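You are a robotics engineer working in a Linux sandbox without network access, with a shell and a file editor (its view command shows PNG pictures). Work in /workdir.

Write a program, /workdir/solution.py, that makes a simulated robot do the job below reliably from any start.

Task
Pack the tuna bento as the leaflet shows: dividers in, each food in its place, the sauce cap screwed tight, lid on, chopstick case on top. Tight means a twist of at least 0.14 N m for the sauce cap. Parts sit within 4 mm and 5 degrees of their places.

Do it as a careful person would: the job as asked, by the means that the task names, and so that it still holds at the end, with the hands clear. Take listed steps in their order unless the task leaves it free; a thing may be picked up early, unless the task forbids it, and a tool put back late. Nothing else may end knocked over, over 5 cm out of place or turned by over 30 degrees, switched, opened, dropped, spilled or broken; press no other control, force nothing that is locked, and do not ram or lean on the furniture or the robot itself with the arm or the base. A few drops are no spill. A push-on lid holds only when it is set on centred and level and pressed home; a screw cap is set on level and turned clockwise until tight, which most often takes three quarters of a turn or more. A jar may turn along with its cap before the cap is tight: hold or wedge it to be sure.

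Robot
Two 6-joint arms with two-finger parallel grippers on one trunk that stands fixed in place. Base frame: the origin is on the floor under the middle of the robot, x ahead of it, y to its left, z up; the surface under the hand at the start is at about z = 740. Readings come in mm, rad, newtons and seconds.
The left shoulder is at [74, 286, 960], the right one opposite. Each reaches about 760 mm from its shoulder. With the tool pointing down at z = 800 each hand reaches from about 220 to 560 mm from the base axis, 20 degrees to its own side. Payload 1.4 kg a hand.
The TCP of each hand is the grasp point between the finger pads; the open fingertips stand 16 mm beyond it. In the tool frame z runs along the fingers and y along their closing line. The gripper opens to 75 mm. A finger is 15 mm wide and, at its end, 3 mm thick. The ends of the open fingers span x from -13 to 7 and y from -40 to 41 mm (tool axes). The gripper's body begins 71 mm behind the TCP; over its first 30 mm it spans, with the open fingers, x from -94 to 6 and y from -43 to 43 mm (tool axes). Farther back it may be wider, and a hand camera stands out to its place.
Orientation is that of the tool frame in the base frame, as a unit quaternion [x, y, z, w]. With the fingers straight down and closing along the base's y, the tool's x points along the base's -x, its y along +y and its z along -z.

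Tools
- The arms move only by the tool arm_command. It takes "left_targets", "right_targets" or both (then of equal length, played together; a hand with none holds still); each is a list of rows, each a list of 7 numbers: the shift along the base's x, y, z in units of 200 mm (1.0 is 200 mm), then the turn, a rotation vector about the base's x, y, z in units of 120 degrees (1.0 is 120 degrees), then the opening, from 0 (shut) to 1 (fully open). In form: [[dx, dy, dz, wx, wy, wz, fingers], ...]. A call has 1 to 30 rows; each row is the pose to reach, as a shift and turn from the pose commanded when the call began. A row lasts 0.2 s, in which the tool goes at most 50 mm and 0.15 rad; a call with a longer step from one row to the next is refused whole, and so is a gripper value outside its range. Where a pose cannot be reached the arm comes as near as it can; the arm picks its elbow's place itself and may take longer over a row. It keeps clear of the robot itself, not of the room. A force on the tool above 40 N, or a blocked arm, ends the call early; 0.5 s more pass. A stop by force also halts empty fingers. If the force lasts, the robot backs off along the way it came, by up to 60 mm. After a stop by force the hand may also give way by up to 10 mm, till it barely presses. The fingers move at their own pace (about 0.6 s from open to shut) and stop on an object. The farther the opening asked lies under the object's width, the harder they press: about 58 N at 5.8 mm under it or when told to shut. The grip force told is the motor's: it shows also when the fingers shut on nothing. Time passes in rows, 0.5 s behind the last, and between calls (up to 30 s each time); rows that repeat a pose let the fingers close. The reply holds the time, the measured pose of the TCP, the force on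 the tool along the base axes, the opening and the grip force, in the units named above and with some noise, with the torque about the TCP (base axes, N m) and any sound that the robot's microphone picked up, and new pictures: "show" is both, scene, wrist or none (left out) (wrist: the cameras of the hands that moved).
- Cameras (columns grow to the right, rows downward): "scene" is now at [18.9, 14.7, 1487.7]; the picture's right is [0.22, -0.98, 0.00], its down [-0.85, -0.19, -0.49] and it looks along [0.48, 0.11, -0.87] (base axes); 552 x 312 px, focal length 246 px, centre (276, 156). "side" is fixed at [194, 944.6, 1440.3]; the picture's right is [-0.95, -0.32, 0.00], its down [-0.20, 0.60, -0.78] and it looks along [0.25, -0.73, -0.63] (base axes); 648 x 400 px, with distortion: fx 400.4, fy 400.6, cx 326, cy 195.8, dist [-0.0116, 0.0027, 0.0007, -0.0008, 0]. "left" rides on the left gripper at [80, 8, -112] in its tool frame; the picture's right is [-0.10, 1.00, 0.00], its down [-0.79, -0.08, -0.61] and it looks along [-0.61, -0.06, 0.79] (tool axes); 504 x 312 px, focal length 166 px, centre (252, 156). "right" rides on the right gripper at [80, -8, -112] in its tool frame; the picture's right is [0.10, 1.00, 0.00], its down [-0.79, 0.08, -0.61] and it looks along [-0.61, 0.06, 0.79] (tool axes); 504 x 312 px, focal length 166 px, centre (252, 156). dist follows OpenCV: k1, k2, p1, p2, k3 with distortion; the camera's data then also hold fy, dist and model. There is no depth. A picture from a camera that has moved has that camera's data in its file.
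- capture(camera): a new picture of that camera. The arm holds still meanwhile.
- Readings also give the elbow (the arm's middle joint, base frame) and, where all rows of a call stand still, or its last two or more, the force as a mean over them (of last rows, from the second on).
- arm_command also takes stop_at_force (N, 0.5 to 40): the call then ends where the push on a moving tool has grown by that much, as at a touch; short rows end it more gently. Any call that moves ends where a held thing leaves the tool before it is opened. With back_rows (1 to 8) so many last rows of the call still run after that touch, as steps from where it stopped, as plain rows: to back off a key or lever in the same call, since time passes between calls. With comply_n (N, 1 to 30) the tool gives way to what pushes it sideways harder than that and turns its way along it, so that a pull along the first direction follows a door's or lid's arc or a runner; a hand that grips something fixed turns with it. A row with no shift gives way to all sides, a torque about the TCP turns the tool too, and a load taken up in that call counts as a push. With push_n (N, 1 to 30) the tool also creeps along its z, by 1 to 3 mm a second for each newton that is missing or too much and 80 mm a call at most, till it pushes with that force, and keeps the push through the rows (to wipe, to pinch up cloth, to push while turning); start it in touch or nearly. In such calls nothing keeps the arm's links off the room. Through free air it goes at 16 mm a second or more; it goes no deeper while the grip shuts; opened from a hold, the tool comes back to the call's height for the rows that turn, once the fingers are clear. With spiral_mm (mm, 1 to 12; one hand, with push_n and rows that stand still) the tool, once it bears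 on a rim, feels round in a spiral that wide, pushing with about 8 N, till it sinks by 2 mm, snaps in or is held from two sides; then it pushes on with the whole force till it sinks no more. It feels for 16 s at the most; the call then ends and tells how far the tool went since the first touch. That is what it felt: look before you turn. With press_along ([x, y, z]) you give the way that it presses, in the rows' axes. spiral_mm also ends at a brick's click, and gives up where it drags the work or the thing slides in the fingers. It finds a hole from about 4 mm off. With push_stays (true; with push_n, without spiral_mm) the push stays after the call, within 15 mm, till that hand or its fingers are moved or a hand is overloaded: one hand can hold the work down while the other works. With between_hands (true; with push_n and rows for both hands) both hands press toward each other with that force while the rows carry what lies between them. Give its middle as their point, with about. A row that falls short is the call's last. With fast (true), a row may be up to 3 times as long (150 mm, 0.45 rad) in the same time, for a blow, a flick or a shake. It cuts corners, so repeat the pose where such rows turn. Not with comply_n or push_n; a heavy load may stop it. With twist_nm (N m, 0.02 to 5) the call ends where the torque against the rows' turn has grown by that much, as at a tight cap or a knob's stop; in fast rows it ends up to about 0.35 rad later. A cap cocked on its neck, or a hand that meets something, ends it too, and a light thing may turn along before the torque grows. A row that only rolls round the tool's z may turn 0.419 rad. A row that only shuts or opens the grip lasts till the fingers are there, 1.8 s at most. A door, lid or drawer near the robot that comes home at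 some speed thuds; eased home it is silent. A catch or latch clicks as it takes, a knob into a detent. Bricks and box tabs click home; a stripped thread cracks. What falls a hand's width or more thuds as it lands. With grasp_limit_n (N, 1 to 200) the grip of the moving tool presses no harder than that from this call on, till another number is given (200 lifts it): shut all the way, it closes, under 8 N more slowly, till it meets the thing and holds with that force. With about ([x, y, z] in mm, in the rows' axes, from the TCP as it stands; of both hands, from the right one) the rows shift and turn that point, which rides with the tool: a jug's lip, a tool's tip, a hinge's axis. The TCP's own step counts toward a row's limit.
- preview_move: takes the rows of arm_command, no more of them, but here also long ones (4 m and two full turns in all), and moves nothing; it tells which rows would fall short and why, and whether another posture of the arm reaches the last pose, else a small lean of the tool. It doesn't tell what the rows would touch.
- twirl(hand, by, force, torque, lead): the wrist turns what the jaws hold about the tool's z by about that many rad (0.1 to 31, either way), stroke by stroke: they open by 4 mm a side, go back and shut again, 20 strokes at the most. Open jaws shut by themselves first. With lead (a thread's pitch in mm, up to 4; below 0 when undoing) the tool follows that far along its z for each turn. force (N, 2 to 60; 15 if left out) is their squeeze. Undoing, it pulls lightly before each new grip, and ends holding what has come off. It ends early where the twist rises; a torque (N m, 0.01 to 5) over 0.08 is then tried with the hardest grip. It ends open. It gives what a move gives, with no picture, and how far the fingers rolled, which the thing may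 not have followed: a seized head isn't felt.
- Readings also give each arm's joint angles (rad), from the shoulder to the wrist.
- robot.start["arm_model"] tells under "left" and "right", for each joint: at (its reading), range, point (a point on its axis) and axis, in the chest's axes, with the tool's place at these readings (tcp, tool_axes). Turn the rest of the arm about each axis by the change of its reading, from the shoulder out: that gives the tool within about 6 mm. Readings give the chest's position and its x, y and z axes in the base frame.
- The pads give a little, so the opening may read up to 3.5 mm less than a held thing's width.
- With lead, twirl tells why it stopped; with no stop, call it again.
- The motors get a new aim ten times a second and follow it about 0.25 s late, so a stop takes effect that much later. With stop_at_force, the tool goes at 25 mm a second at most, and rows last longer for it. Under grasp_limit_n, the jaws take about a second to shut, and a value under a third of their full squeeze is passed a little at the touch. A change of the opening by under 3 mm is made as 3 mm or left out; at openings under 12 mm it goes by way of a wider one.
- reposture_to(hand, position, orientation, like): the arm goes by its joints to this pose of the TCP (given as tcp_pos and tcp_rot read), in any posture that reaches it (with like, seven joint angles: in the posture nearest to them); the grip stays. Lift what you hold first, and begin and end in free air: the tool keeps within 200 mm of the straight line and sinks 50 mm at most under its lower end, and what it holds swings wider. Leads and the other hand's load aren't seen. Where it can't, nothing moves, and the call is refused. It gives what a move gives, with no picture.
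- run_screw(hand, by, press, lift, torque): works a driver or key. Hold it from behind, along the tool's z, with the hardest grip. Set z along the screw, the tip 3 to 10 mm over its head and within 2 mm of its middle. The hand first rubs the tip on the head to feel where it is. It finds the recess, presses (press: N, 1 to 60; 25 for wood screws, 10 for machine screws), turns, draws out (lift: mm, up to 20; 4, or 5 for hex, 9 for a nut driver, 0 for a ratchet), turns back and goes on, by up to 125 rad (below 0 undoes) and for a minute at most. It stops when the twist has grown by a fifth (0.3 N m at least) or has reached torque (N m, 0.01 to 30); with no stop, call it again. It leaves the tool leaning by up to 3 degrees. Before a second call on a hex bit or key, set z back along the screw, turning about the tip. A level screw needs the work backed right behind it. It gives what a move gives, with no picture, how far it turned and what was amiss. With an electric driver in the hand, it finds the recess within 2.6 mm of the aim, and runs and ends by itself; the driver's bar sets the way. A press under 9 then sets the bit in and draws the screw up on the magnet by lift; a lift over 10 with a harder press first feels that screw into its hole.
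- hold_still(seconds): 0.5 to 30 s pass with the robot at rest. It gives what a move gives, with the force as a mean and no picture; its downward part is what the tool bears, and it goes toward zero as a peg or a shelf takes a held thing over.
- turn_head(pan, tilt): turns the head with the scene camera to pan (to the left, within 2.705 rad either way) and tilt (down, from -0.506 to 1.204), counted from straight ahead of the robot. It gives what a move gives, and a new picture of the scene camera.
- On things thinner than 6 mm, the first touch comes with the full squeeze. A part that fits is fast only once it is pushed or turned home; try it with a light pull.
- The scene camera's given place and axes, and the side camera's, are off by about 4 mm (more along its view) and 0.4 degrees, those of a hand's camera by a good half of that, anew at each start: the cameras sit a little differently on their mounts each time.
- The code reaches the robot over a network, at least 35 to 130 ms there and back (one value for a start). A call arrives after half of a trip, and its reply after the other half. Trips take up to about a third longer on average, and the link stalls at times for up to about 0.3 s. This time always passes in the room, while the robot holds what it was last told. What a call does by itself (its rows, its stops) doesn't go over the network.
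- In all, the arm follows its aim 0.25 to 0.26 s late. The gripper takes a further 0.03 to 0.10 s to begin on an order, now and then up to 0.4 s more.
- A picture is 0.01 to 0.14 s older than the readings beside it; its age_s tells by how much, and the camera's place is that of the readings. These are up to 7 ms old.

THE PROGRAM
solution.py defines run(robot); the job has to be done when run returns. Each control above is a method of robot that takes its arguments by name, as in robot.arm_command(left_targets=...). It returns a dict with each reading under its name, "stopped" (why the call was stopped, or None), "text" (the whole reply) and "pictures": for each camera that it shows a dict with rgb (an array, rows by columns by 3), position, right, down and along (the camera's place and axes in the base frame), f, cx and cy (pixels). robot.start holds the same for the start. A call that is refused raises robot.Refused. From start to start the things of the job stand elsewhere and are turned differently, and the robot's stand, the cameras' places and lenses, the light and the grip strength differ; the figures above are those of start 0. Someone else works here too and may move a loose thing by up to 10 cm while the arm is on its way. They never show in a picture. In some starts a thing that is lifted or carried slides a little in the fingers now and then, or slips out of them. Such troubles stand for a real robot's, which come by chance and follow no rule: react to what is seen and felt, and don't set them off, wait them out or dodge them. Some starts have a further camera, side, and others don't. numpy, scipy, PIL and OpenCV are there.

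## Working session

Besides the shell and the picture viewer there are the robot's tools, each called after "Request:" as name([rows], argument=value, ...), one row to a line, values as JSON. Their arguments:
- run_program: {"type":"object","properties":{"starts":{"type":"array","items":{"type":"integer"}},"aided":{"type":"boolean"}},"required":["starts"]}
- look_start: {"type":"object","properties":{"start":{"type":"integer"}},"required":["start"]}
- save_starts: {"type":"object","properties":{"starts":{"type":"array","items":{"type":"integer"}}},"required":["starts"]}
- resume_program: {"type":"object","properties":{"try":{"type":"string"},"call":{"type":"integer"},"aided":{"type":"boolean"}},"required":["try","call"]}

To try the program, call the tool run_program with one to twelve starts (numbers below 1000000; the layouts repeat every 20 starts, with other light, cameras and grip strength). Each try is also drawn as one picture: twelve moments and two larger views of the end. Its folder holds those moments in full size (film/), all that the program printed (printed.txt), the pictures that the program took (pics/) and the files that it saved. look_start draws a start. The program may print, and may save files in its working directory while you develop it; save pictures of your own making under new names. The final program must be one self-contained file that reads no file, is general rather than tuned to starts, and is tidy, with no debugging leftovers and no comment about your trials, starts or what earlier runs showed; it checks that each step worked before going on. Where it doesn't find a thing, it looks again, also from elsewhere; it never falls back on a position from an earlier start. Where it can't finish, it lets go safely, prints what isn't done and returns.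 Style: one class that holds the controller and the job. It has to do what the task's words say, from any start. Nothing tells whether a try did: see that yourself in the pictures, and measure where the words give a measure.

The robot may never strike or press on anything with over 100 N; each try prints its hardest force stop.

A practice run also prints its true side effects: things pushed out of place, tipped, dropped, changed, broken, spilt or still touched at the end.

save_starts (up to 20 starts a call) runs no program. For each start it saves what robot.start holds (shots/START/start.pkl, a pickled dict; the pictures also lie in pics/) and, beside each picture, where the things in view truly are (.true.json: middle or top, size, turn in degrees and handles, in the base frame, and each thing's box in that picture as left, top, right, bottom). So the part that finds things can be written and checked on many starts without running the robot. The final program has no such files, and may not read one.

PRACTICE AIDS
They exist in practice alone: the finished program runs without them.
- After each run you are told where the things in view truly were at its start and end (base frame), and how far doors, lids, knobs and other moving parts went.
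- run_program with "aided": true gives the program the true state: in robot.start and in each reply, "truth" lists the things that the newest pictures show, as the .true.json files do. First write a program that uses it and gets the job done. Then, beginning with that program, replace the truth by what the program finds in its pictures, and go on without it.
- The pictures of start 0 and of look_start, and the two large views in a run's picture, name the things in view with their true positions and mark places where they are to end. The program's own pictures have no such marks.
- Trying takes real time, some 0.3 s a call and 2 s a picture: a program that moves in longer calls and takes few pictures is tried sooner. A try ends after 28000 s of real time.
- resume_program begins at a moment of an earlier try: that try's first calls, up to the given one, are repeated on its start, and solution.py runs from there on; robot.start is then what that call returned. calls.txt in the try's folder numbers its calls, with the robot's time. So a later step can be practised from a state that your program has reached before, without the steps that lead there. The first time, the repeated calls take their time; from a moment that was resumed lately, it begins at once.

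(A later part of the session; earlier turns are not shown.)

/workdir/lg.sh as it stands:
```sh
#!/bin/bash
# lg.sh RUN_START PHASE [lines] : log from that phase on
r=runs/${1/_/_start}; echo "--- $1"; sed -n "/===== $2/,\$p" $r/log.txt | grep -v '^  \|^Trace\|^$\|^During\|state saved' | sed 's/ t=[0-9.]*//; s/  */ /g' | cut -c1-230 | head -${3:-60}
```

```bash
cd /workdir && sed -n 84,250p src/40_job.py
```

```text
    def work_in(self, divider, goal, up):
        """Lowers the divider to this height over its goal, or pushes it home if that is below 0.
        Where it catches on a rib, both its ends are wiggled under a light push."""
        self.approach('left', self.over('left', goal, 'box', up), 25)
        for width in (4, 7, 10, None):
            top = self.offsets(divider, goal)[:, 2].max()
            if top < max(up + 5, 3.5):
                return
            if width is None:
                raise RuntimeError(f'the {divider.kind} does not go in')
            along, one, other = width * np.sin(np.outer([2, 1, 1.5], np.linspace(0, 4 * np.pi, 37)))
            poses = goal @ shift(along / 3, (one + other) / 2) @ turn(2, (one - other) / (2 * divider.shape.half[0]))
            self.follow('left', self.joints_for('left', self.over('left', poses, 'box', top - 9)))
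            self.loosen(self.box, 1.5, 0, 0, 0.015)
            self.approach('left', self.over('left', goal, 'box', up), 25)

    def slot_in(self, divider, goal):
        if self.obscure(divider, 'left'):
            self.reach('left', shift(z=30) @ self.arms['left'].lifted)
            self.look_at_load('left')
        self.come_over(divider, goal, 52)
        self.approach('left', self.over('left', goal, 'box', 38), 25)
        self.aim('left', lambda: self.over('left', goal, 'box', 38), [self.box], FINE * [0.8, 0.6, 1, 1, 0.6, 0.4])
        for up in (20, 6, -16):
            self.work_in(divider, goal, up)
        self.approach('left', self.over('left', goal, 'box', 0), 25)
        if abs(self.offsets(divider, goal)[:, 1]).max() > 4.5:
            raise RuntimeError(f'the {divider.kind} stands beside its slot')
        self.release('left', goal, 'box', 1)
        self.assume(divider, self.where(self.box) @ goal, np.diag(FINE**2) / 4, 'box')
        divider.seated = True
        if all(each.seated for each in self.dividers):
            self.box.kind, self.box.shape = 'divided box', SHAPES['divided box']

    def press_on(self, lid, goal):
        """The lid hides the rim and fits closely: one corner is hooked in first and draws the box into line."""
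        corner, hinge = np.array([118.6, 83.1, -5]), unit(np.array([-118.6, 83.1, 0]))

        def hooked(tilt, along, up):
            pose = goal @ shift(*corner + [along, along, 0]) @ twist(np.r_[0, 0, 0, tilt * hinge]) @ shift(*-corner)
            return self.over('left', pose, 'box', up)

        self.reach('left', self.over('left', goal @ shift(-80 * np.sign(lid.pose[0, 0])), 'box', 62))
        self.look_at_load('left', [self.box])
        self.come_over(lid, goal, 55, FINE * 2)
        self.approach('left', hooked(0.07, -3, 14))
        self.settle('left', hooked(0.07, -3, 14), FINE * [0.8, 0.8, 1, 0.5, 0.4, 0.4])
        for step in ((0.07, -3, -1), (0.07, 4, -1), (0, 4, -2), (0, 0, -6)):
            self.approach('left', hooked(*step), 15)
        self.play('left', [self.arms['left'].command] * 25, push_n=28, press_along=[0, 0, -1])
        self.regain_command('left')
        if (inv(self.where(self.box) @ goal) @ self.where(lid))[2, 3] > 2.5:
            raise RuntimeError('the lid does not go home')
        self.release('left', goal, 'box', 1)
        for thing in self.things:
            if thing.holder == 'box':
                thing.pose, thing.holder = None, None
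        self.box.kind, self.box.shape, self.packed = 'closed box', SHAPES['closed box'], []
        self.loosen(self.box, 3, 0, 0, 0.02)
        self.look('left', [self.box])

    def lay_on(self, case, goal):
        """One long edge of the case goes in between the rails first, and leans on one of them while the rest follows."""
        def rolled(angle, aside, up):
            pose = goal @ shift(0, side * (11 + aside), -9) @ turn(0, -side * angle) @ shift(0, -side * 11, 9)
            return self.over('left', pose, 'box', up)

        side = np.sign((inv(self.where(self.box) @ goal) @ [60, 300, 960, 1])[1])
        self.come_over(case, goal, 26, FINE * 2)
        self.approach('left', rolled(0.25, -3.5, 17), 30)
        self.aim('left', lambda: rolled(0.25, -3.5, 17), [self.box], FINE * [1, 1.2, 1.2, 1.5, 0.7, 0.7], 2)
        for step in ((0.25, -3.5, 6.5), (0.25, 3, 6.5), (0, 3, 5), (0, 0, 1)):
            self.approach('left', rolled(*step), 15)
        self.release('left', goal, 'box', 1.5)
        self.inspect([case])

    # ------------------------------------------------------------ the sauce cap

    def stroke(self, goal):
        """The cap's poses, clockwise, through the longest turn that the wrist can make at this goal."""
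        goals = shift(*goal[:3, 3]) @ turn(2, np.arange(0, 2 * np.pi, 0.1))
        tools = self.over('left', goals, 'box', 0)
        costs = self.awkwardness('left', tools)
        easy = costs < max(1.2, costs.min() + 0.6)
        if easy.sum() < 8:
            raise RuntimeError('the wrist cannot turn the cap there')
        return goals[easy][np.argsort(-inverse('left', tools[easy])[:, 5])]

    def screw_on(self, cap, goal):
        """Turns the cap down on its thread, pressing so that the pot doesn't turn along too soon."""
        arm, turned = self.arms['left'], 0
        self.come_over(cap, self.stroke(goal)[0], 20)
        arc = self.stroke(shift(z=19.3) @ self.pot.pose)
        self.aim('left', lambda: self.over('left', arc[0], 'box', 5), [self.box, cap])
        while True:
            press = -30 if turned else -15
            self.approach('left', self.over('left', arc[0], 'box', press), 40)
            self.follow('left', self.joints_for('left', self.over('left', arc, 'box', press)))
            self.approach('left', self.over('left', arc[-1], 'box', -3))
            turned += 0.1 * len(arc)
            if turned > 8.5:
                break
            self.look_at_load('left', [self.box])
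            x, y, z = (inv(self.where(self.box)) @ self.where(cap))[:3, 3]
            if z > arc[0, 2, 3] - 0.6 and turned < 4.5:
                self.loosen(self.pot, 2)
                raise RuntimeError('the cap does not sit down on the neck')
            arc = self.stroke(shift(x, y, arc[0, 2, 3]))
            hold, arm.hold = arm.hold, 0
            self.fingers('left', 49)
            self.follow('left', self.joints_for('left', self.over('left', arc[::-1], 'box', 14)))
            self.approach('left', self.over('left', arc[0], 'box', -2))
            self.settle('left', self.over('left', arc[0], 'box', -2), FINE * [1, 1, 1.5, 1, 1, 5])
            arm.hold = hold
            self.fingers('left', 0)
        self.release('left', shift(z=-4) @ arc[-1], 'box', 2)

    def reshape_pot(self, kind):
        """The pot counts as one thing with its cap while that is on it."""
        pot = self.pot
        rise = shift(z=SHAPES[kind].half[2] - pot.shape.half[2])
        pot.kind, pot.shape, pot.pose, pot.place = kind, SHAPES[kind], pot.pose @ rise, pot.place @ rise

    def close_pot(self):
        """Fetches the cap and turns it onto the pot's thread."""
        cap, pot = self.cap, self.pot
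        cap.place = shift(z=19.3) @ pot.pose
        if self.fetch(cap) is not None:
            self.screw_on(cap, cap.place)
            self.look('left', [self.box, cap])
            pose, cap.pose, cap.holder = self.where(cap), None, None
            self.reshape_pot('closed pot')
            pose = shift(*pose[:2, 3], self.where(pot)[2, 3])
            self.assume(pot, pose, self.spread(pot, pose, 1, 1, 0.02, 0), 'box')

    def cap_came_off(self):
        cap, pot = self.cap, self.pot
        self.assume(cap, self.where(pot) @ shift(z=12), self.cov[np.ix_(pot.rows, pot.rows)], 'left')
        self.reshape_pot('pot')
        self.assume(pot, self.where(self.box) @ pot.place, np.diag(FINE**2), 'box')
        pot.doubtful = True
        raise RuntimeError('the cap had not caught the thread')

    def seal_pot(self):
        """One step towards having the pot in its place with the cap tight; True once it is so."""
        if self.pot.kind == 'closed pot' and not self.tight:
            self.tight = self.tighten()
        elif self.fill() and not self.tight:
            self.close_pot()
        return self.tight and all(map(self.sits, self.packed))

    def tighten(self):
        """Lifts the pot by its cap; the right hand holds it while the left one twists.  True once the cap is tight."""
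        pot = self.pot
        if self.fetch(pot) is None:
            return False
        self.reach('left', forward('left', SHOWING))
        self.look_at_load('left')
        axis = shift(z=-12) @ twist(np.r_[0, 0, 0, untwist(inv(pot.pose))[3:]])
        body = self.where(pot) @ axis
        turned = lambda angle: body @ turn(2, angle) @ inv(axis) @ inv(pot.pose)
        grip = lambda back, lower=0: (self.where(pot) @ axis @ turn(2, -0.9) @ turn(1, -np.pi / 2)
                                      @ shift(2.5 + lower, 0, -9 - back))
        self.approach('left', turned(-0.8))
        self.travel('right', self.joints_for('right', grip(130)), 62)
        try:
            for back, lower in ((60, 0), (30, 0), (0, 0), (0, 3), (0, 6)):
```

```bash
cd /workdir && for s in 1 9; do ./lg.sh 033_$s cap 45 | cut -c1-200; done; ./lg.sh 033_10 cap 40 | cut -c1-200
```

```text
--- 033_1
[705] ===== cap
[705] PICK cap left [444.9 -36.6 755. ] tilt 0 tool tilt 0 askew 0 open 59/39 cost 0.4/0.4 -> [493.3 383.1 793.5] yaw -148 tilt 1
[713] grasp miss [ 0.1 0. -0.3 -0.1 -0.2 0.2] width 38.1 force 43.9
cap: the cap does not sit down on the neck
[746] setback 1
cap: the cap does not sit down on the neck
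[768] setback 2
cap: the cap does not sit down on the neck
[791] setback 3
cap: the cap does not sit down on the neck
[812] setback 4
cap: the cap does not sit down on the neck
[832] setback 5
cap: the cap does not sit down on the neck
[859] setback 6
RuntimeError: the cap does not sit down on the neck
KeyError: 'too many setbacks'
--- 033_9
[905] ===== cap
[905] PICK cap right [ 336.8 -282.9 753.7] tilt 26 tool tilt 15 askew 0 open 59/39 cost 0.6/2.6 -> [367.4 14.9 754.8] yaw -90 tilt 0
[920] grasp miss [ 0.2 0.3 -0.2 0.4 -0.6 0.1] width 37.4 force 39.9
[931] PICK cap left [366.7 16.2 754.8] tilt 0 tool tilt 0 askew 0 open 59/39 cost 0.5/0.5 -> [533.7 381.1 793.9] yaw -135 tilt 1
[943] grasp miss [ 1. 1.4 1.8 -0.1 0. -0. ] width 37.7 force 39.8
cap: the cap does not sit down on the neck
[963] setback 1
cap: the cap does not sit down on the neck
[994] setback 2
cap: the cap does not sit down on the neck
[1025] setback 3
cap: the cap does not sit down on the neck
[1052] setback 4
cap: the cap does not sit down on the neck
[1081] setback 5
cap: the cap does not sit down on the neck
[1101] setback 6
RuntimeError: the cap does not sit down on the neck
KeyError: 'too many setbacks'
--- 033_10
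[931] ===== cap
[931] PICK cap right [ 422.2 -372.4 754.9] tilt 0 tool tilt 0 askew 0 open 59/39 cost 0.4/2.3 -> [408.5 -57.3 754.8] yaw 0 tilt 0
[942] grasp miss [ 0.7 0.4 0.2 0.3 0.2 -0. ] width 37.8 force 42.8
[952] PICK cap left [411.3 -56.8 754.8] tilt 0 tool tilt 0 askew 0 open 59/39 cost 0.5/0.5 -> [445.3 270. 793.6] yaw -0 tilt 0
[972] grasp miss [ 0.7 0.8 -1.3 -0.1 0.2 0.1] width 37.8 force 42.7
[1031] release [-0.6 -1.7 -1.3 -0.6 -0.2 0.1] width 37.8 
[1034] PICK closed pot left [448.6 270.1 776.6] tilt 0 tool tilt 0 askew 0 open 59/39 cost 0.0/0.0 -> [447.6 270.9 776.6] yaw -90 tilt 0
[1050] grasp miss [-1.9 0.3 -1.7 0.1 -0.7 -0.3] width 38.0 force 26.8
[1064] HOLD POT 35.0
[1066] arm_command {'stopped': 'stopped in row 27 (left hand): the torque grew by the amount asked; the commanded pose is now the measured one'}
[1067] REFUSED reposture_to it found no way there; nothing moved
[1068] arm_command {'stopped': 'stopped in row 4 (left hand): the torque grew by the amount asked; the commanded pose is now the measured one'}
[1069] REFUSED reposture_to it found no way there; nothing moved
[1083] release [ 0.2 1. 3.4 0.2 -0.2 -0. ] width 38.0 
[1087] SITS closed pot [-1.4 0.5 0. ] yaw -0.0 tilt 0.0 
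[1087] ===== check
[1089] SITS tuna [0.1 1.3 0. ] yaw -0.2 tilt 0.0 true [0. 1. 0.] yaw 0 tilt 0
[1091] SITS tuna [1.8 0.2 0. ] yaw -0.1 tilt 0.0 true [ 2. -0. 0.] yaw 0 tilt 0
[1093] SITS tuna [ 0.1 0.2 -0. ] yaw 0.1 tilt 0.0 true [ 0. -0. 0.] yaw 0 tilt 0
[1095] SITS omelette [-0.2 1.5 -0. ] yaw -0.2 tilt 0.0 true [-1. 1. 0.] yaw 0 tilt 0
[1097] SITS omelette [-1.4 -1.3 0. ] yaw 0.6 tilt 0.0 true [-1. -1. 0.] yaw 0 tilt 0
[1099] SITS rice ball [2.3 1.8 0. ] yaw 0.3 tilt 0.0 true [2. 2. 0.] yaw 0 tilt 0
[1101] SITS rice ball [-0. 1.1 0. ] yaw 0.0 tilt 0.0 true [1. 1. 0.] yaw 0 tilt 0
[1103] SITS ginger cup [-1.5 -0.3 0. ] yaw -0.0 tilt 0.0 true [-2. 0. 0.] yaw -0 tilt 0
[1105] SITS bean cup [-1.1 1.6 -0. ] yaw -0.0 tilt 0.0 true [-1. 2. 0.] yaw 0 tilt 0
[1107] SITS roll [ 0.5 -0.7 0. ] yaw 0.0 tilt 0.0 true [1. 0. 0.] yaw -0 tilt 0
[1109] SITS roll [-0.2 0.7 -0. ] yaw -0.0 tilt 0.0 true [0. 1. 0.] yaw 0 tilt 0
[1111] SITS closed pot [-1.6 0.6 -0. ] yaw -0.0 tilt 0.0 
[1111] ===== lid
[1111] PICK lid left [469.5 636.4 751.2] tilt 0 tool tilt 17 askew 0 open 53/33 cost 0.4/0.4 -> [491.3 351.3 809.6] yaw 90 tilt 0
[1119] grasp miss [ 1. 1. 0. -0.3 0. 0.4] width 35.0 force 28.7
[1143] arm_command axes: [[1.0, 0.0, 0.0005], [0.0, 1.0, 0.0003], [-0.0005, -0.0003, 1.0]]
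head pan, tilt: [0.098, 1.051]
[1144] release [ 1.9 0.9 -0.3 -0.1 -0.3 -0.3] width 35.0 true [-1. -1. 0.] yaw 0 tilt 0
[1147] ===== case
[1147] PICK case left [493.6 200.9 759.9] tilt 0 tool tilt 8 askew 0 open 30/22 cost 1.7/1.7 -> [491.3 354. 817.6] yaw -90 tilt 0
[1163] grasp miss [ 1.6 4.2 -0.5 -0.5 0.7 0. ] width 21.5 force 20.8
[1176] release [0.3 1.6 3.4 0.2 0.2 0.3] width 21.5 
[1180] SITS case [-1.2 -0.4 1.9] yaw 0.6 tilt 0.6 
```

```bash
cd /workdir; cat tmp/v1.py tmp/v4.py tmp/o1.py tmp/o2.py tmp/c1.py tmp/ob.py
```

```text
"""v1.py RUN:N[:kind] ... -> observation overlays (raw | overlay)"""
from ob import *
ims=[]; raw='-r' in sys.argv; crop=next((int(a[2:]) for a in sys.argv if a[:2]=='-c'),None); k=next((int(a[2:]) for a in sys.argv if a[:2]=='-k'),1)
for a in sys.argv[1:]:
    if a[0]=='-': continue
    r,n,*kind=a.split(':'); run=rundir(r.replace('_','_start')) if not os.path.exists('runs/'+r.replace('_','_start')) else 'runs/'+r.replace('_','_start')
    O=[o for o in stream(run+'/obs.pkl') if o['n']==int(n) and(not kind or kind[0] in o['kind'])]
    if not O: print('none',a); O=[o for o in stream(run+'/obs.pkl') if o['n']<=int(n)]
    ims.append(show(run,O[-1],k,crop,() if raw else('M0','M1')))
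w=max(1,1600//ims[0].shape[1])
while len(ims)%w and len(ims)>w: ims.append(ims[0]*0)
cv2.imwrite('tmp/a.png',np.vstack([np.hstack(ims[j:j+w]) for j in range(0,len(ims),w)])[...,::-1])
"""v4.py [-kK] [-cX,Y,W,H] RUN_S:N[:cam] ... -> raw pictures, zoomed"""
from ob import *
k=next((float(a[2:]) for a in sys.argv if a[:2]=='-k'),1); c=next(([int(x) for x in a[2:].split(',')] for a in sys.argv if a[:2]=='-c'),[0,0,504,312]); ims=[]
for a in sys.argv[1:]:
    if a[0]=='-': continue
    r,n,*cam=a.split(':'); F=files('runs/'+r.replace('_','_start'),(cam or ['left'])[0]); n=max(m for m in F if m<=int(n))
    im=cv2.resize(cv2.imread(F[n])[c[1]:c[1]+c[3],c[0]:c[0]+c[2]],None,fx=k,fy=k,interpolation=cv2.INTER_CUBIC); cv2.putText(im,f'{r} {n}',(3,14),0,.5,(0,255,255),1); ims.append(im)
w=min(len(ims),max(1,1620//ims[0].shape[1]))
while len(ims)%w: ims.append(ims[0]*0)
cv2.imwrite('tmp/a.png',np.vstack([np.hstack(ims[j:j+w]) for j in range(0,len(ims),w)]))
"""o1.py RUN_START kind FROM TO -> list observations"""
from ob import *
np.set_printoptions(precision=1)
U=np.array([1,1,1,57.3,57.3,57.3])
for o in stream('runs/'+sys.argv[1].replace('_','_start')+'/obs.pkl'):
    if sys.argv[2] in o['kind'] and int(sys.argv[3])<=o['n']<=int(sys.argv[4]): print(o['n'],o['kind'][:5],o['held'] or '-','%.2f %.2f'%o['stats'],'' if o['ok'] else 'FAIL',str(untwist(inv(o['M0'])@o['M1'])*U).replace('  ',' '),'sd',str(np.sqrt(np.diag(o['cov']))*U).replace('  ',' '))
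"""o2.py RUN_START kind FROM TO -> observations with room poses"""
from ob import *
np.set_printoptions(precision=1)
U=np.array([1,1,1,57.3,57.3,57.3])
for o in stream('runs/'+sys.argv[1].replace('_','_start')+'/obs.pkl'):
    if any(k in o['kind'] for k in sys.argv[2].split(',')) and int(sys.argv[3])<=o['n']<=int(sys.argv[4]):
        W=o['cam']@o['M1']; print(o['n'],o['hand'][0],o['kind'][:5],o['held'] or '-','%.2f %.2f'%o['stats'],'' if o['ok'] else 'FAIL',str(untwist(inv(o['M0'])@o['M1'])*U).replace('  ',' '),'at',W[:3,3],'yaw %.1f tilt %.1f'%(yaw_of(W)/DEG,tilt_of(W)/DEG))
"""c1.py RUN_S FROM TO [hand]: list calls"""
from ob import *
np.set_printoptions(precision=1); h=(sys.argv[4:] or ['left'])[0]
for n,name,kw,r in stream('runs/'+sys.argv[1].replace('_','_start')+'/calls.pkl'):
    if int(sys.argv[2])<=n<=int(sys.argv[3]) and name!='capture': print(n,name[:3],[k[0]+str(len(kw[k])) for k in kw if 'targets' in k],np.array(r[h+'_tcp_pos']),'F',np.array(r[h+'_ft_force']),'T',np.round(r[h+'_torque'],2).tolist(),'w',r[h+'_width'],'q6 %.2f'%r[h+'_joint angles'][6])
from off import *
import json
def stream(path):
    f=open(path,'rb')
    while True:
        try: yield pickle.load(f)
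        except Exception: return
def rundir(r): return sorted(glob.glob(f'runs/{r}*'))[0]
def pic(run,n,cam):
    j=json.load(open(f'{run}/pics/{n:03d}_{cam}.json')); j=j.get('camera',j); j['rgb']=cv2.imread(f'{run}/pics/{n:03d}_{cam}.png')[...,::-1].copy(); return j
import functools
@functools.cache
def files(run,cam):
    F=sorted([f for f in glob.glob(f'{run}/pics/*_{cam}.png') if '/000_' not in f],key=lambda f:int(f.split('/')[-1].split('_')[0]))
    N=[n for n,name,kw,r in stream(run+'/calls.pkl') if kw.get('camera')==cam or (name=='turn_head' and cam=='scene')]
    return dict(zip(N[::-1],F[::-1]) if len(F)>len(N) else zip(N,F))
def oview(run,o):
    rgb=cv2.imread(files(run,o['hand'])[o['n']])[...,::-1].copy()
    v=make_view(dict(rgb=rgb,position=[0,0,0],right=[1,0,0],down=[0,1,0],along=[0,0,1],f=166.2,cx=252,cy=156)); develop(v,rgb,np.ones(3) if o['gains'] is None else o['gains']); v.hand=o['hand']; v.rgb=rgb; mask_hand(v,o['width']); return v
def show(run,o,k=2,crop=None,Ms=('M0','M1')):
    v=oview(run,o); im=up(v.rgb,k); sh=SHAPES[o['kind']]
    for M,c in zip(Ms,((0,0,255),(0,255,255))): draw(im,v,sh,o[M] if isinstance(M,str) else M,k,c)
    if crop:
        u,w=np.clip(project(v,o['M1'][:3,3]),crop,[504-crop,312-crop]).astype(int); im=im[(w-crop)*k:(w+crop)*k,(u-crop)*k:(u+crop)*k].copy()
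    cv2.putText(im,f"{run[-6:]} {o['n']} {'ok' if o['ok'] else 'FAIL'}",(3,14),0,.5,(255,255,0),1); return im
```

```bash
cd /workdir && python tmp/o2.py 033_1 cap,pot 690 800; python tmp/c1.py 033_1 722 750; echo; python tmp/o2.py 033_10 cap,pot 975 1035;  python tmp/c1.py 033_10 985 1010
```

```text
690 l pot - 0.58 0.74  [ 0.3 0.8 0.5 0.1 0. -0. ] at [264.1 -41.7 764.6] yaw 175.1 tilt 0.2
705 l pot box 0.91 0.80  [-0.1 0.4 0.1 0.1 0.6 0. ] at [493.2 383.1 774.2] yaw 167.2 tilt 0.6
708 l cap - 1.00 0.99  [ 1.5 0.1 0.1 0.1 -0.1 0. ] at [446.1 -36.6 755. ] yaw -0.0 tilt 0.1
710 l cap - 1.00 0.99  [-0.6 -0.1 -0.2 0.2 -0.1 -0. ] at [445.7 -36.7 755. ] yaw -0.0 tilt 0.3
712 l cap - 0.99 0.91  [-0.2 -0.4 -0.2 0.1 -0.1 -0. ] at [445.6 -37.  754.9] yaw -0.0 tilt 0.4
715 l cap left 0.94 1.00  [ 0.2 0.  0.1 0.4 -0.5 0. ] at [443.1 -35.1 810.4] yaw 0.2 tilt 1.1
717 l cap left 0.65 1.00  [-0.  0. -0.1 0.2 -0.1 -0. ] at [493.8 389.7 854.5] yaw 64.4 tilt 1.3
719 l cap left 0.70 0.99  [-0.  0. -0.  0.3 -0.2 -0. ] at [493.  384.8 814.9] yaw 64.4 tilt 0.3
725 l cap left 0.73 0.99  [ 0.  0. -0.  0.3 -0.1 -0. ] at [495.  383.8 814. ] yaw 64.0 tilt 0.6
728 l cap left 0.70 0.99  [ 0.  0. -0.  0.3 -0.1 -0. ] at [493.8 383.5 813.9] yaw 64.0 tilt 1.1
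729 l cap left 0.71 0.99  [ 0.  0. -0.  0.2 -0.1 0. ] at [493.9 383.6 813.9] yaw 64.0 tilt 1.2
737 l cap left 0.69 0.89  [-0. -0.  0.1 0.2 -0.1 0. ] at [493.  384.4 796.5] yaw 63.8 tilt 0.6
741 l cap left 0.69 0.93  [ 0.  0.1 -0.1 0.3 -0.2 0. ] at [494.  383.2 796.9] yaw 64.5 tilt 0.8
746 l cap left 0.93 0.89  [-0. -0.1 0.3 0.4 -0.2 0. ] at [500.6 385.4 796.3] yaw -159.4 tilt 1.5
750 l cap left 0.72 0.97  [-0.1 -0. -0.2 0. -0. -0. ] at [494.8 384.2 857.5] yaw 64.2 tilt 0.1
752 l cap left 0.76 0.96  [ 0.  0.1 -0.1 0.3 -0.2 0. ] at [494.2 383.7 813.6] yaw 64.2 tilt 0.4
753 l cap left 0.72 0.99  [ 0.  0. -0.  0.2 -0.1 0. ] at [494.1 383.8 813.5] yaw 64.2 tilt 0.6
758 l cap left 0.73 0.93  [ 0.  0. -0.  0.3 -0.2 0. ] at [495.8 383.8 798.8] yaw 63.8 tilt 1.3
763 l cap left 0.70 0.91  [ 0.  0. -0.  0.2 -0.1 0. ] at [494.3 383.4 798.3] yaw 63.8 tilt 1.8
768 l cap left 0.93 0.77  [ 0.3 0.3 -0.  1.5 -0.9 -0. ] at [496.1 386.2 794.9] yaw -159.1 tilt 1.0
772 l cap left 0.79 0.97  [-0.1 -0.1 -0.5 -0.1 0.  0. ] at [490.5 383.1 854.3] yaw 64.1 tilt 0.8
774 l cap left 0.79 0.97  [-0.  0. -0.1 0.5 -0.3 -0. ] at [495.3 384.2 814.4] yaw 64.2 tilt 0.3
782 l cap left 0.80 0.99  [-0.1 -0.1 0.6 0.2 -0.1 -0. ] at [494.2 383.  812.2] yaw 64.0 tilt 0.8
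783 l cap left 0.84 0.99  [-0.  0. -0.  0.3 -0.2 -0. ] at [494.2 383.  812.1] yaw 64.0 tilt 0.6
786 l cap left 0.76 0.86  [ 0.  0. -0.1 0.5 -0.3 -0. ] at [494.  382.8 797.8] yaw 64.0 tilt 1.3
791 l cap left 0.94 0.89  [ 0.3 0.3 0.2 1.2 -0.7 -0. ] at [495.1 383.4 795.1] yaw -164.8 tilt 1.5
796 l cap left 0.82 0.99  [-0.2 -0.2 -0.5 -0.5 0.3 -0. ] at [493.8 383.2 854.8] yaw 64.1 tilt 0.4
798 l cap left 0.84 0.99  [-0.1 -0.1 0.8 -0. -0. -0. ] at [494.7 383.6 814.6] yaw 64.3 tilt 0.1
799 l cap left 0.82 0.99  [-0. -0.1 0.1 0.2 -0.1 -0. ] at [494.6 383.7 814.3] yaw 64.3 tilt 0.2
722 arm ['l3'] [501.4 373.5 824.6] F [-6.1 -1.6  0.1] T [-0.05, -0.05, 0.1] w 38.1 q6 1.87
723 arm ['l3'] [504.4 373.7 828.7] F [-4.9 -1.6  0.5] T [0.09, -0.03, 0.08] w 38.1 q6 1.87
724 arm ['l1'] [504.4 374.2 828.7] F [-4.1 -1.3 -0.1] T [0.02, -0.01, 0.01] w 38.1 q6 1.87
726 arm ['l3'] [503.8 373.4 828.6] F [-5.1 -0.9  0. ] T [0.03, -0.02, 0.05] w 38.1 q6 1.87
727 arm ['l1'] [503.8 373.9 828.6] F [-4.3 -1.4 -0.1] T [0.03, -0.05, 0.04] w 38.1 q6 1.87
730 arm ['l3'] [505.5 373.7 816.2] F [1.  0.2 2.3] T [0.05, 0.1, -0.08] w 38.1 q6 1.88
731 arm ['l3'] [503.6 376.  810.6] F [-1.2 -1.3  1.9] T [0.07, 0.07, 0.09] w 38.1 q6 1.87
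732 arm ['l3'] [503.4 376.1 810.9] F [-1.4 -1.   2.1] T [0.04, 0.09, 0.1] w 38.1 q6 1.87
733 arm ['l3'] [503.5 375.  811. ] F [-0.9 -1.   1.4] T [0.08, 0.1, 0.03] w 38.1 q6 1.87
734 arm ['l3'] [503.4 375.1 811. ] F [ 1.2 -0.3  2.3] T [0.07, 0.06, 0.09] w 38.1 q6 1.87
735 arm ['l3'] [502.6 376.2 811.1] F [ 1.2 -1.1  2.4] T [0.07, 0.02, 0.06] w 38.1 q6 1.85
736 arm ['l1'] [502.5 376.7 811.1] F [-0.4 -0.6  1.3] T [0.02, 0.04, 0.1] w 38.1 q6 1.85
738 arm ['l3'] [502.7 375.4 811.3] F [-1.3  0.   1.3] T [0.08, 0.06, -0.05] w 38.1 q6 1.85
739 arm ['l3'] [503.5 375.5 811.4] F [ 1.3 -0.2  1.1] T [0.04, 0.09, -0.08] w 38.1 q6 1.87
740 arm ['l1'] [503.3 376.  811.3] F [1.7 0.6 1.5] T [0.07, 0.09, -0.04] w 38.1 q6 1.87
742 arm ['l5'] [504.3 374.2 808.5] F [ 0.1  1.6 11.7] T [0.13, 0.34, -0.01] w 38.1 q6 1.87
743 arm ['l30'] [513.4 380.5 807.7] F [7.6 1.2 2.9] T [-0.13, -0.02, 0.09] w 38.1 q6 -0.83
744 arm ['l12'] [517.8 377.  809.7] F [6.1 0.6 2.9] T [-0.13, 0.01, 0.11] w 38.1 q6 -1.81
745 arm ['l4'] [509.5 378.7 810.1] F [ 1.6 -1.2 -1.7] T [0.03, -0.07, 0.08] w 38.1 q6 -1.82
747 arm ['l8'] [507.6 380.3 864.4] F [ 0.5 -1.  -3.2] T [-0.03, -0.05, 0.03] w 38.1 q6 -1.82
748 arm ['l30'] [450.4 364.3 865.5] F [ 2.3 -0.3 -2.9] T [0.07, -0.05, -0.05] w 38.1 q6 0.12
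749 arm ['l30'] [504.2 376.8 873.8] F [ 0.8  0.1 -2.1] T [0.1, -0.03, -0.07] w 38.1 q6 1.86

976 l cap left 0.98 1.00  [-0.1 -0.2 -0.2 -0.  0.  0. ] at [448.6 269.7 856.2] yaw 67.7 tilt 0.4
978 l cap left 0.96 1.00  [-0.1 0.  0.2 0.2 -0.1 -0. ] at [448.5 269.6 813.9] yaw 67.8 tilt 0.1
981 l cap left 0.95 1.00  [ 0.  0. -0.  0.2 -0.1 0. ] at [445.1 269.8 812.9] yaw 67.7 tilt 0.8
982 l cap left 0.95 1.00  [-0.  0.  0.  0.1 -0.1 0. ] at [445.1 269.8 812.9] yaw 67.7 tilt 1.0
990 l cap left 0.94 1.00  [-0.2 -0.1 0.2 0.1 -0. -0. ] at [445.9 270.7 796.9] yaw 67.2 tilt 1.7
997 l cap left 0.97 1.00  [ 0.  0. -0.  0.2 -0.2 0. ] at [445.6 270.4 796.4] yaw 67.5 tilt 2.0
1004 l cap left 0.95 1.00  [-0.  0. -0.  0.2 -0.2 -0. ] at [446.4 270.9 797.5] yaw 67.6 tilt 0.9
1009 l cap left 0.91 0.90  [ 0.2 0.1 0.4 0.7 -0.7 0. ] at [449.9 270.1 792.6] yaw -161.6 tilt 0.7
1019 l cap left 0.88 0.82  [ 0.4 0.3 1.3 1.2 -1.3 -0. ] at [449.  270.9 789.3] yaw -161.6 tilt 1.6
1034 l cap box 0.97 0.93  [ 1.3 2.  0.1 -0.2 0.3 0. ] at [448.6 270.1 789.6] yaw -161.4 tilt 0.4
985 arm ['l3'] [452.1 268.4 811.9] F [-3.5 -0.4  1.7] T [0.07, 0.06, 0.05] w 37.8 q6 1.91
986 arm ['l3'] [453.7 268.4 812. ] F [ 0.7 -0.3  0.9] T [0.07, 0.03, 0.07] w 37.8 q6 1.90
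987 arm ['l3'] [452.  270.1 811.6] F [-2.  -0.6  1.3] T [-0.05, -0.04, -0.07] w 37.8 q6 1.91
988 arm ['l3'] [451.7 269.3 811.8] F [-0.2 -0.4  1.8] T [0.08, -0.04, 0.03] w 37.8 q6 1.90
989 arm ['l1'] [451.7 269.2 811.8] F [-1.2  0.2  1.5] T [0.04, -0.01, 0.02] w 37.8 q6 1.90
991 arm ['l3'] [451.4 268.7 811.6] F [-2.9 -1.5  1.5] T [0.05, -0.03, 0.04] w 37.8 q6 1.90
992 arm ['l3'] [451.4 268.7 811.5] F [-1.5  0.1  1.1] T [0.04, 0.0, 0.06] w 37.8 q6 1.90
993 arm ['l3'] [451.3 268.6 811.5] F [-1.4 -0.2  0.6] T [0.02, -0.01, 0.07] w 37.8 q6 1.90
994 arm ['l3'] [450.8 268.1 811.7] F [-1.8 -1.1  2. ] T [0.08, -0.04, 0.07] w 37.8 q6 1.89
995 arm ['l3'] [451.1 268.7 811.4] F [-1.9  0.   0.8] T [-0.06, -0.06, -0.06] w 37.8 q6 1.90
996 arm ['l3'] [451.1 269.  811.1] F [-3.   0.1  0.7] T [-0.03, -0.03, -0.01] w 37.8 q6 1.91
998 arm ['l3'] [451.2 268.8 811.3] F [0.1 1.  1.6] T [0.04, 0.03, 0.08] w 37.8 q6 1.91
999 arm ['l3'] [450.5 268.2 811.4] F [-2.1 -0.4  0.8] T [0.08, -0.06, 0.06] w 37.8 q6 1.90
1000 arm ['l3'] [451.  268.2 811.2] F [-2.8  0.2  1.2] T [0.04, -0.03, -0.06] w 37.8 q6 1.91
1001 arm ['l3'] [453.9 269.3 813.1] F [ 5.7  1.  -1.1] T [-0.05, 0.04, -0.03] w 37.8 q6 1.92
1002 arm ['l3'] [452.  270.  813.3] F [ 4.2  0.7 -2.2] T [-0.05, -0.07, 0.07] w 37.8 q6 1.91
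1003 arm ['l1'] [452.1 269.9 813.2] F [ 2.2  0.5 -0.8] T [-0.07, -0.03, 0.03] w 37.8 q6 1.91
1005 arm ['l5'] [455.  267.3 808.3] F [ 2.   2.1 14.4] T [0.14, 0.26, 0.05] w 38.0 q6 1.91
1006 arm ['l30'] [458.8 266.3 806.9] F [ 6.5 -2.5  3.8] T [-0.06, 0.12, 0.09] w 37.8 q6 -0.77
1007 arm ['l13'] [460.  266.5 806.5] F [ 2.8 -3.   4.7] T [-0.08, 0.15, 0.09] w 37.8 q6 -1.85
1008 arm ['l4'] [457.9 271.1 807.4] F [ 3.  -1.6 -2.3] T [0.06, -0.03, 0.04] w 37.8 q6 -1.86
1010 arm ['l3'] [457.9 270.3 807. ] F [ 0.7 -0.3  0.7] T [0.01, -0.05, -0.02] w 48.8 q6 -1.86
```

```bash
cd /workdir && python tmp/v4.py -k3 -c180,70,160,130 033_1:705 033_1:717 033_1:729 033_1:741 033_1:746 033_1:750 033_1:763 033_1:768 033_1:772
```

```text
(no output)
```

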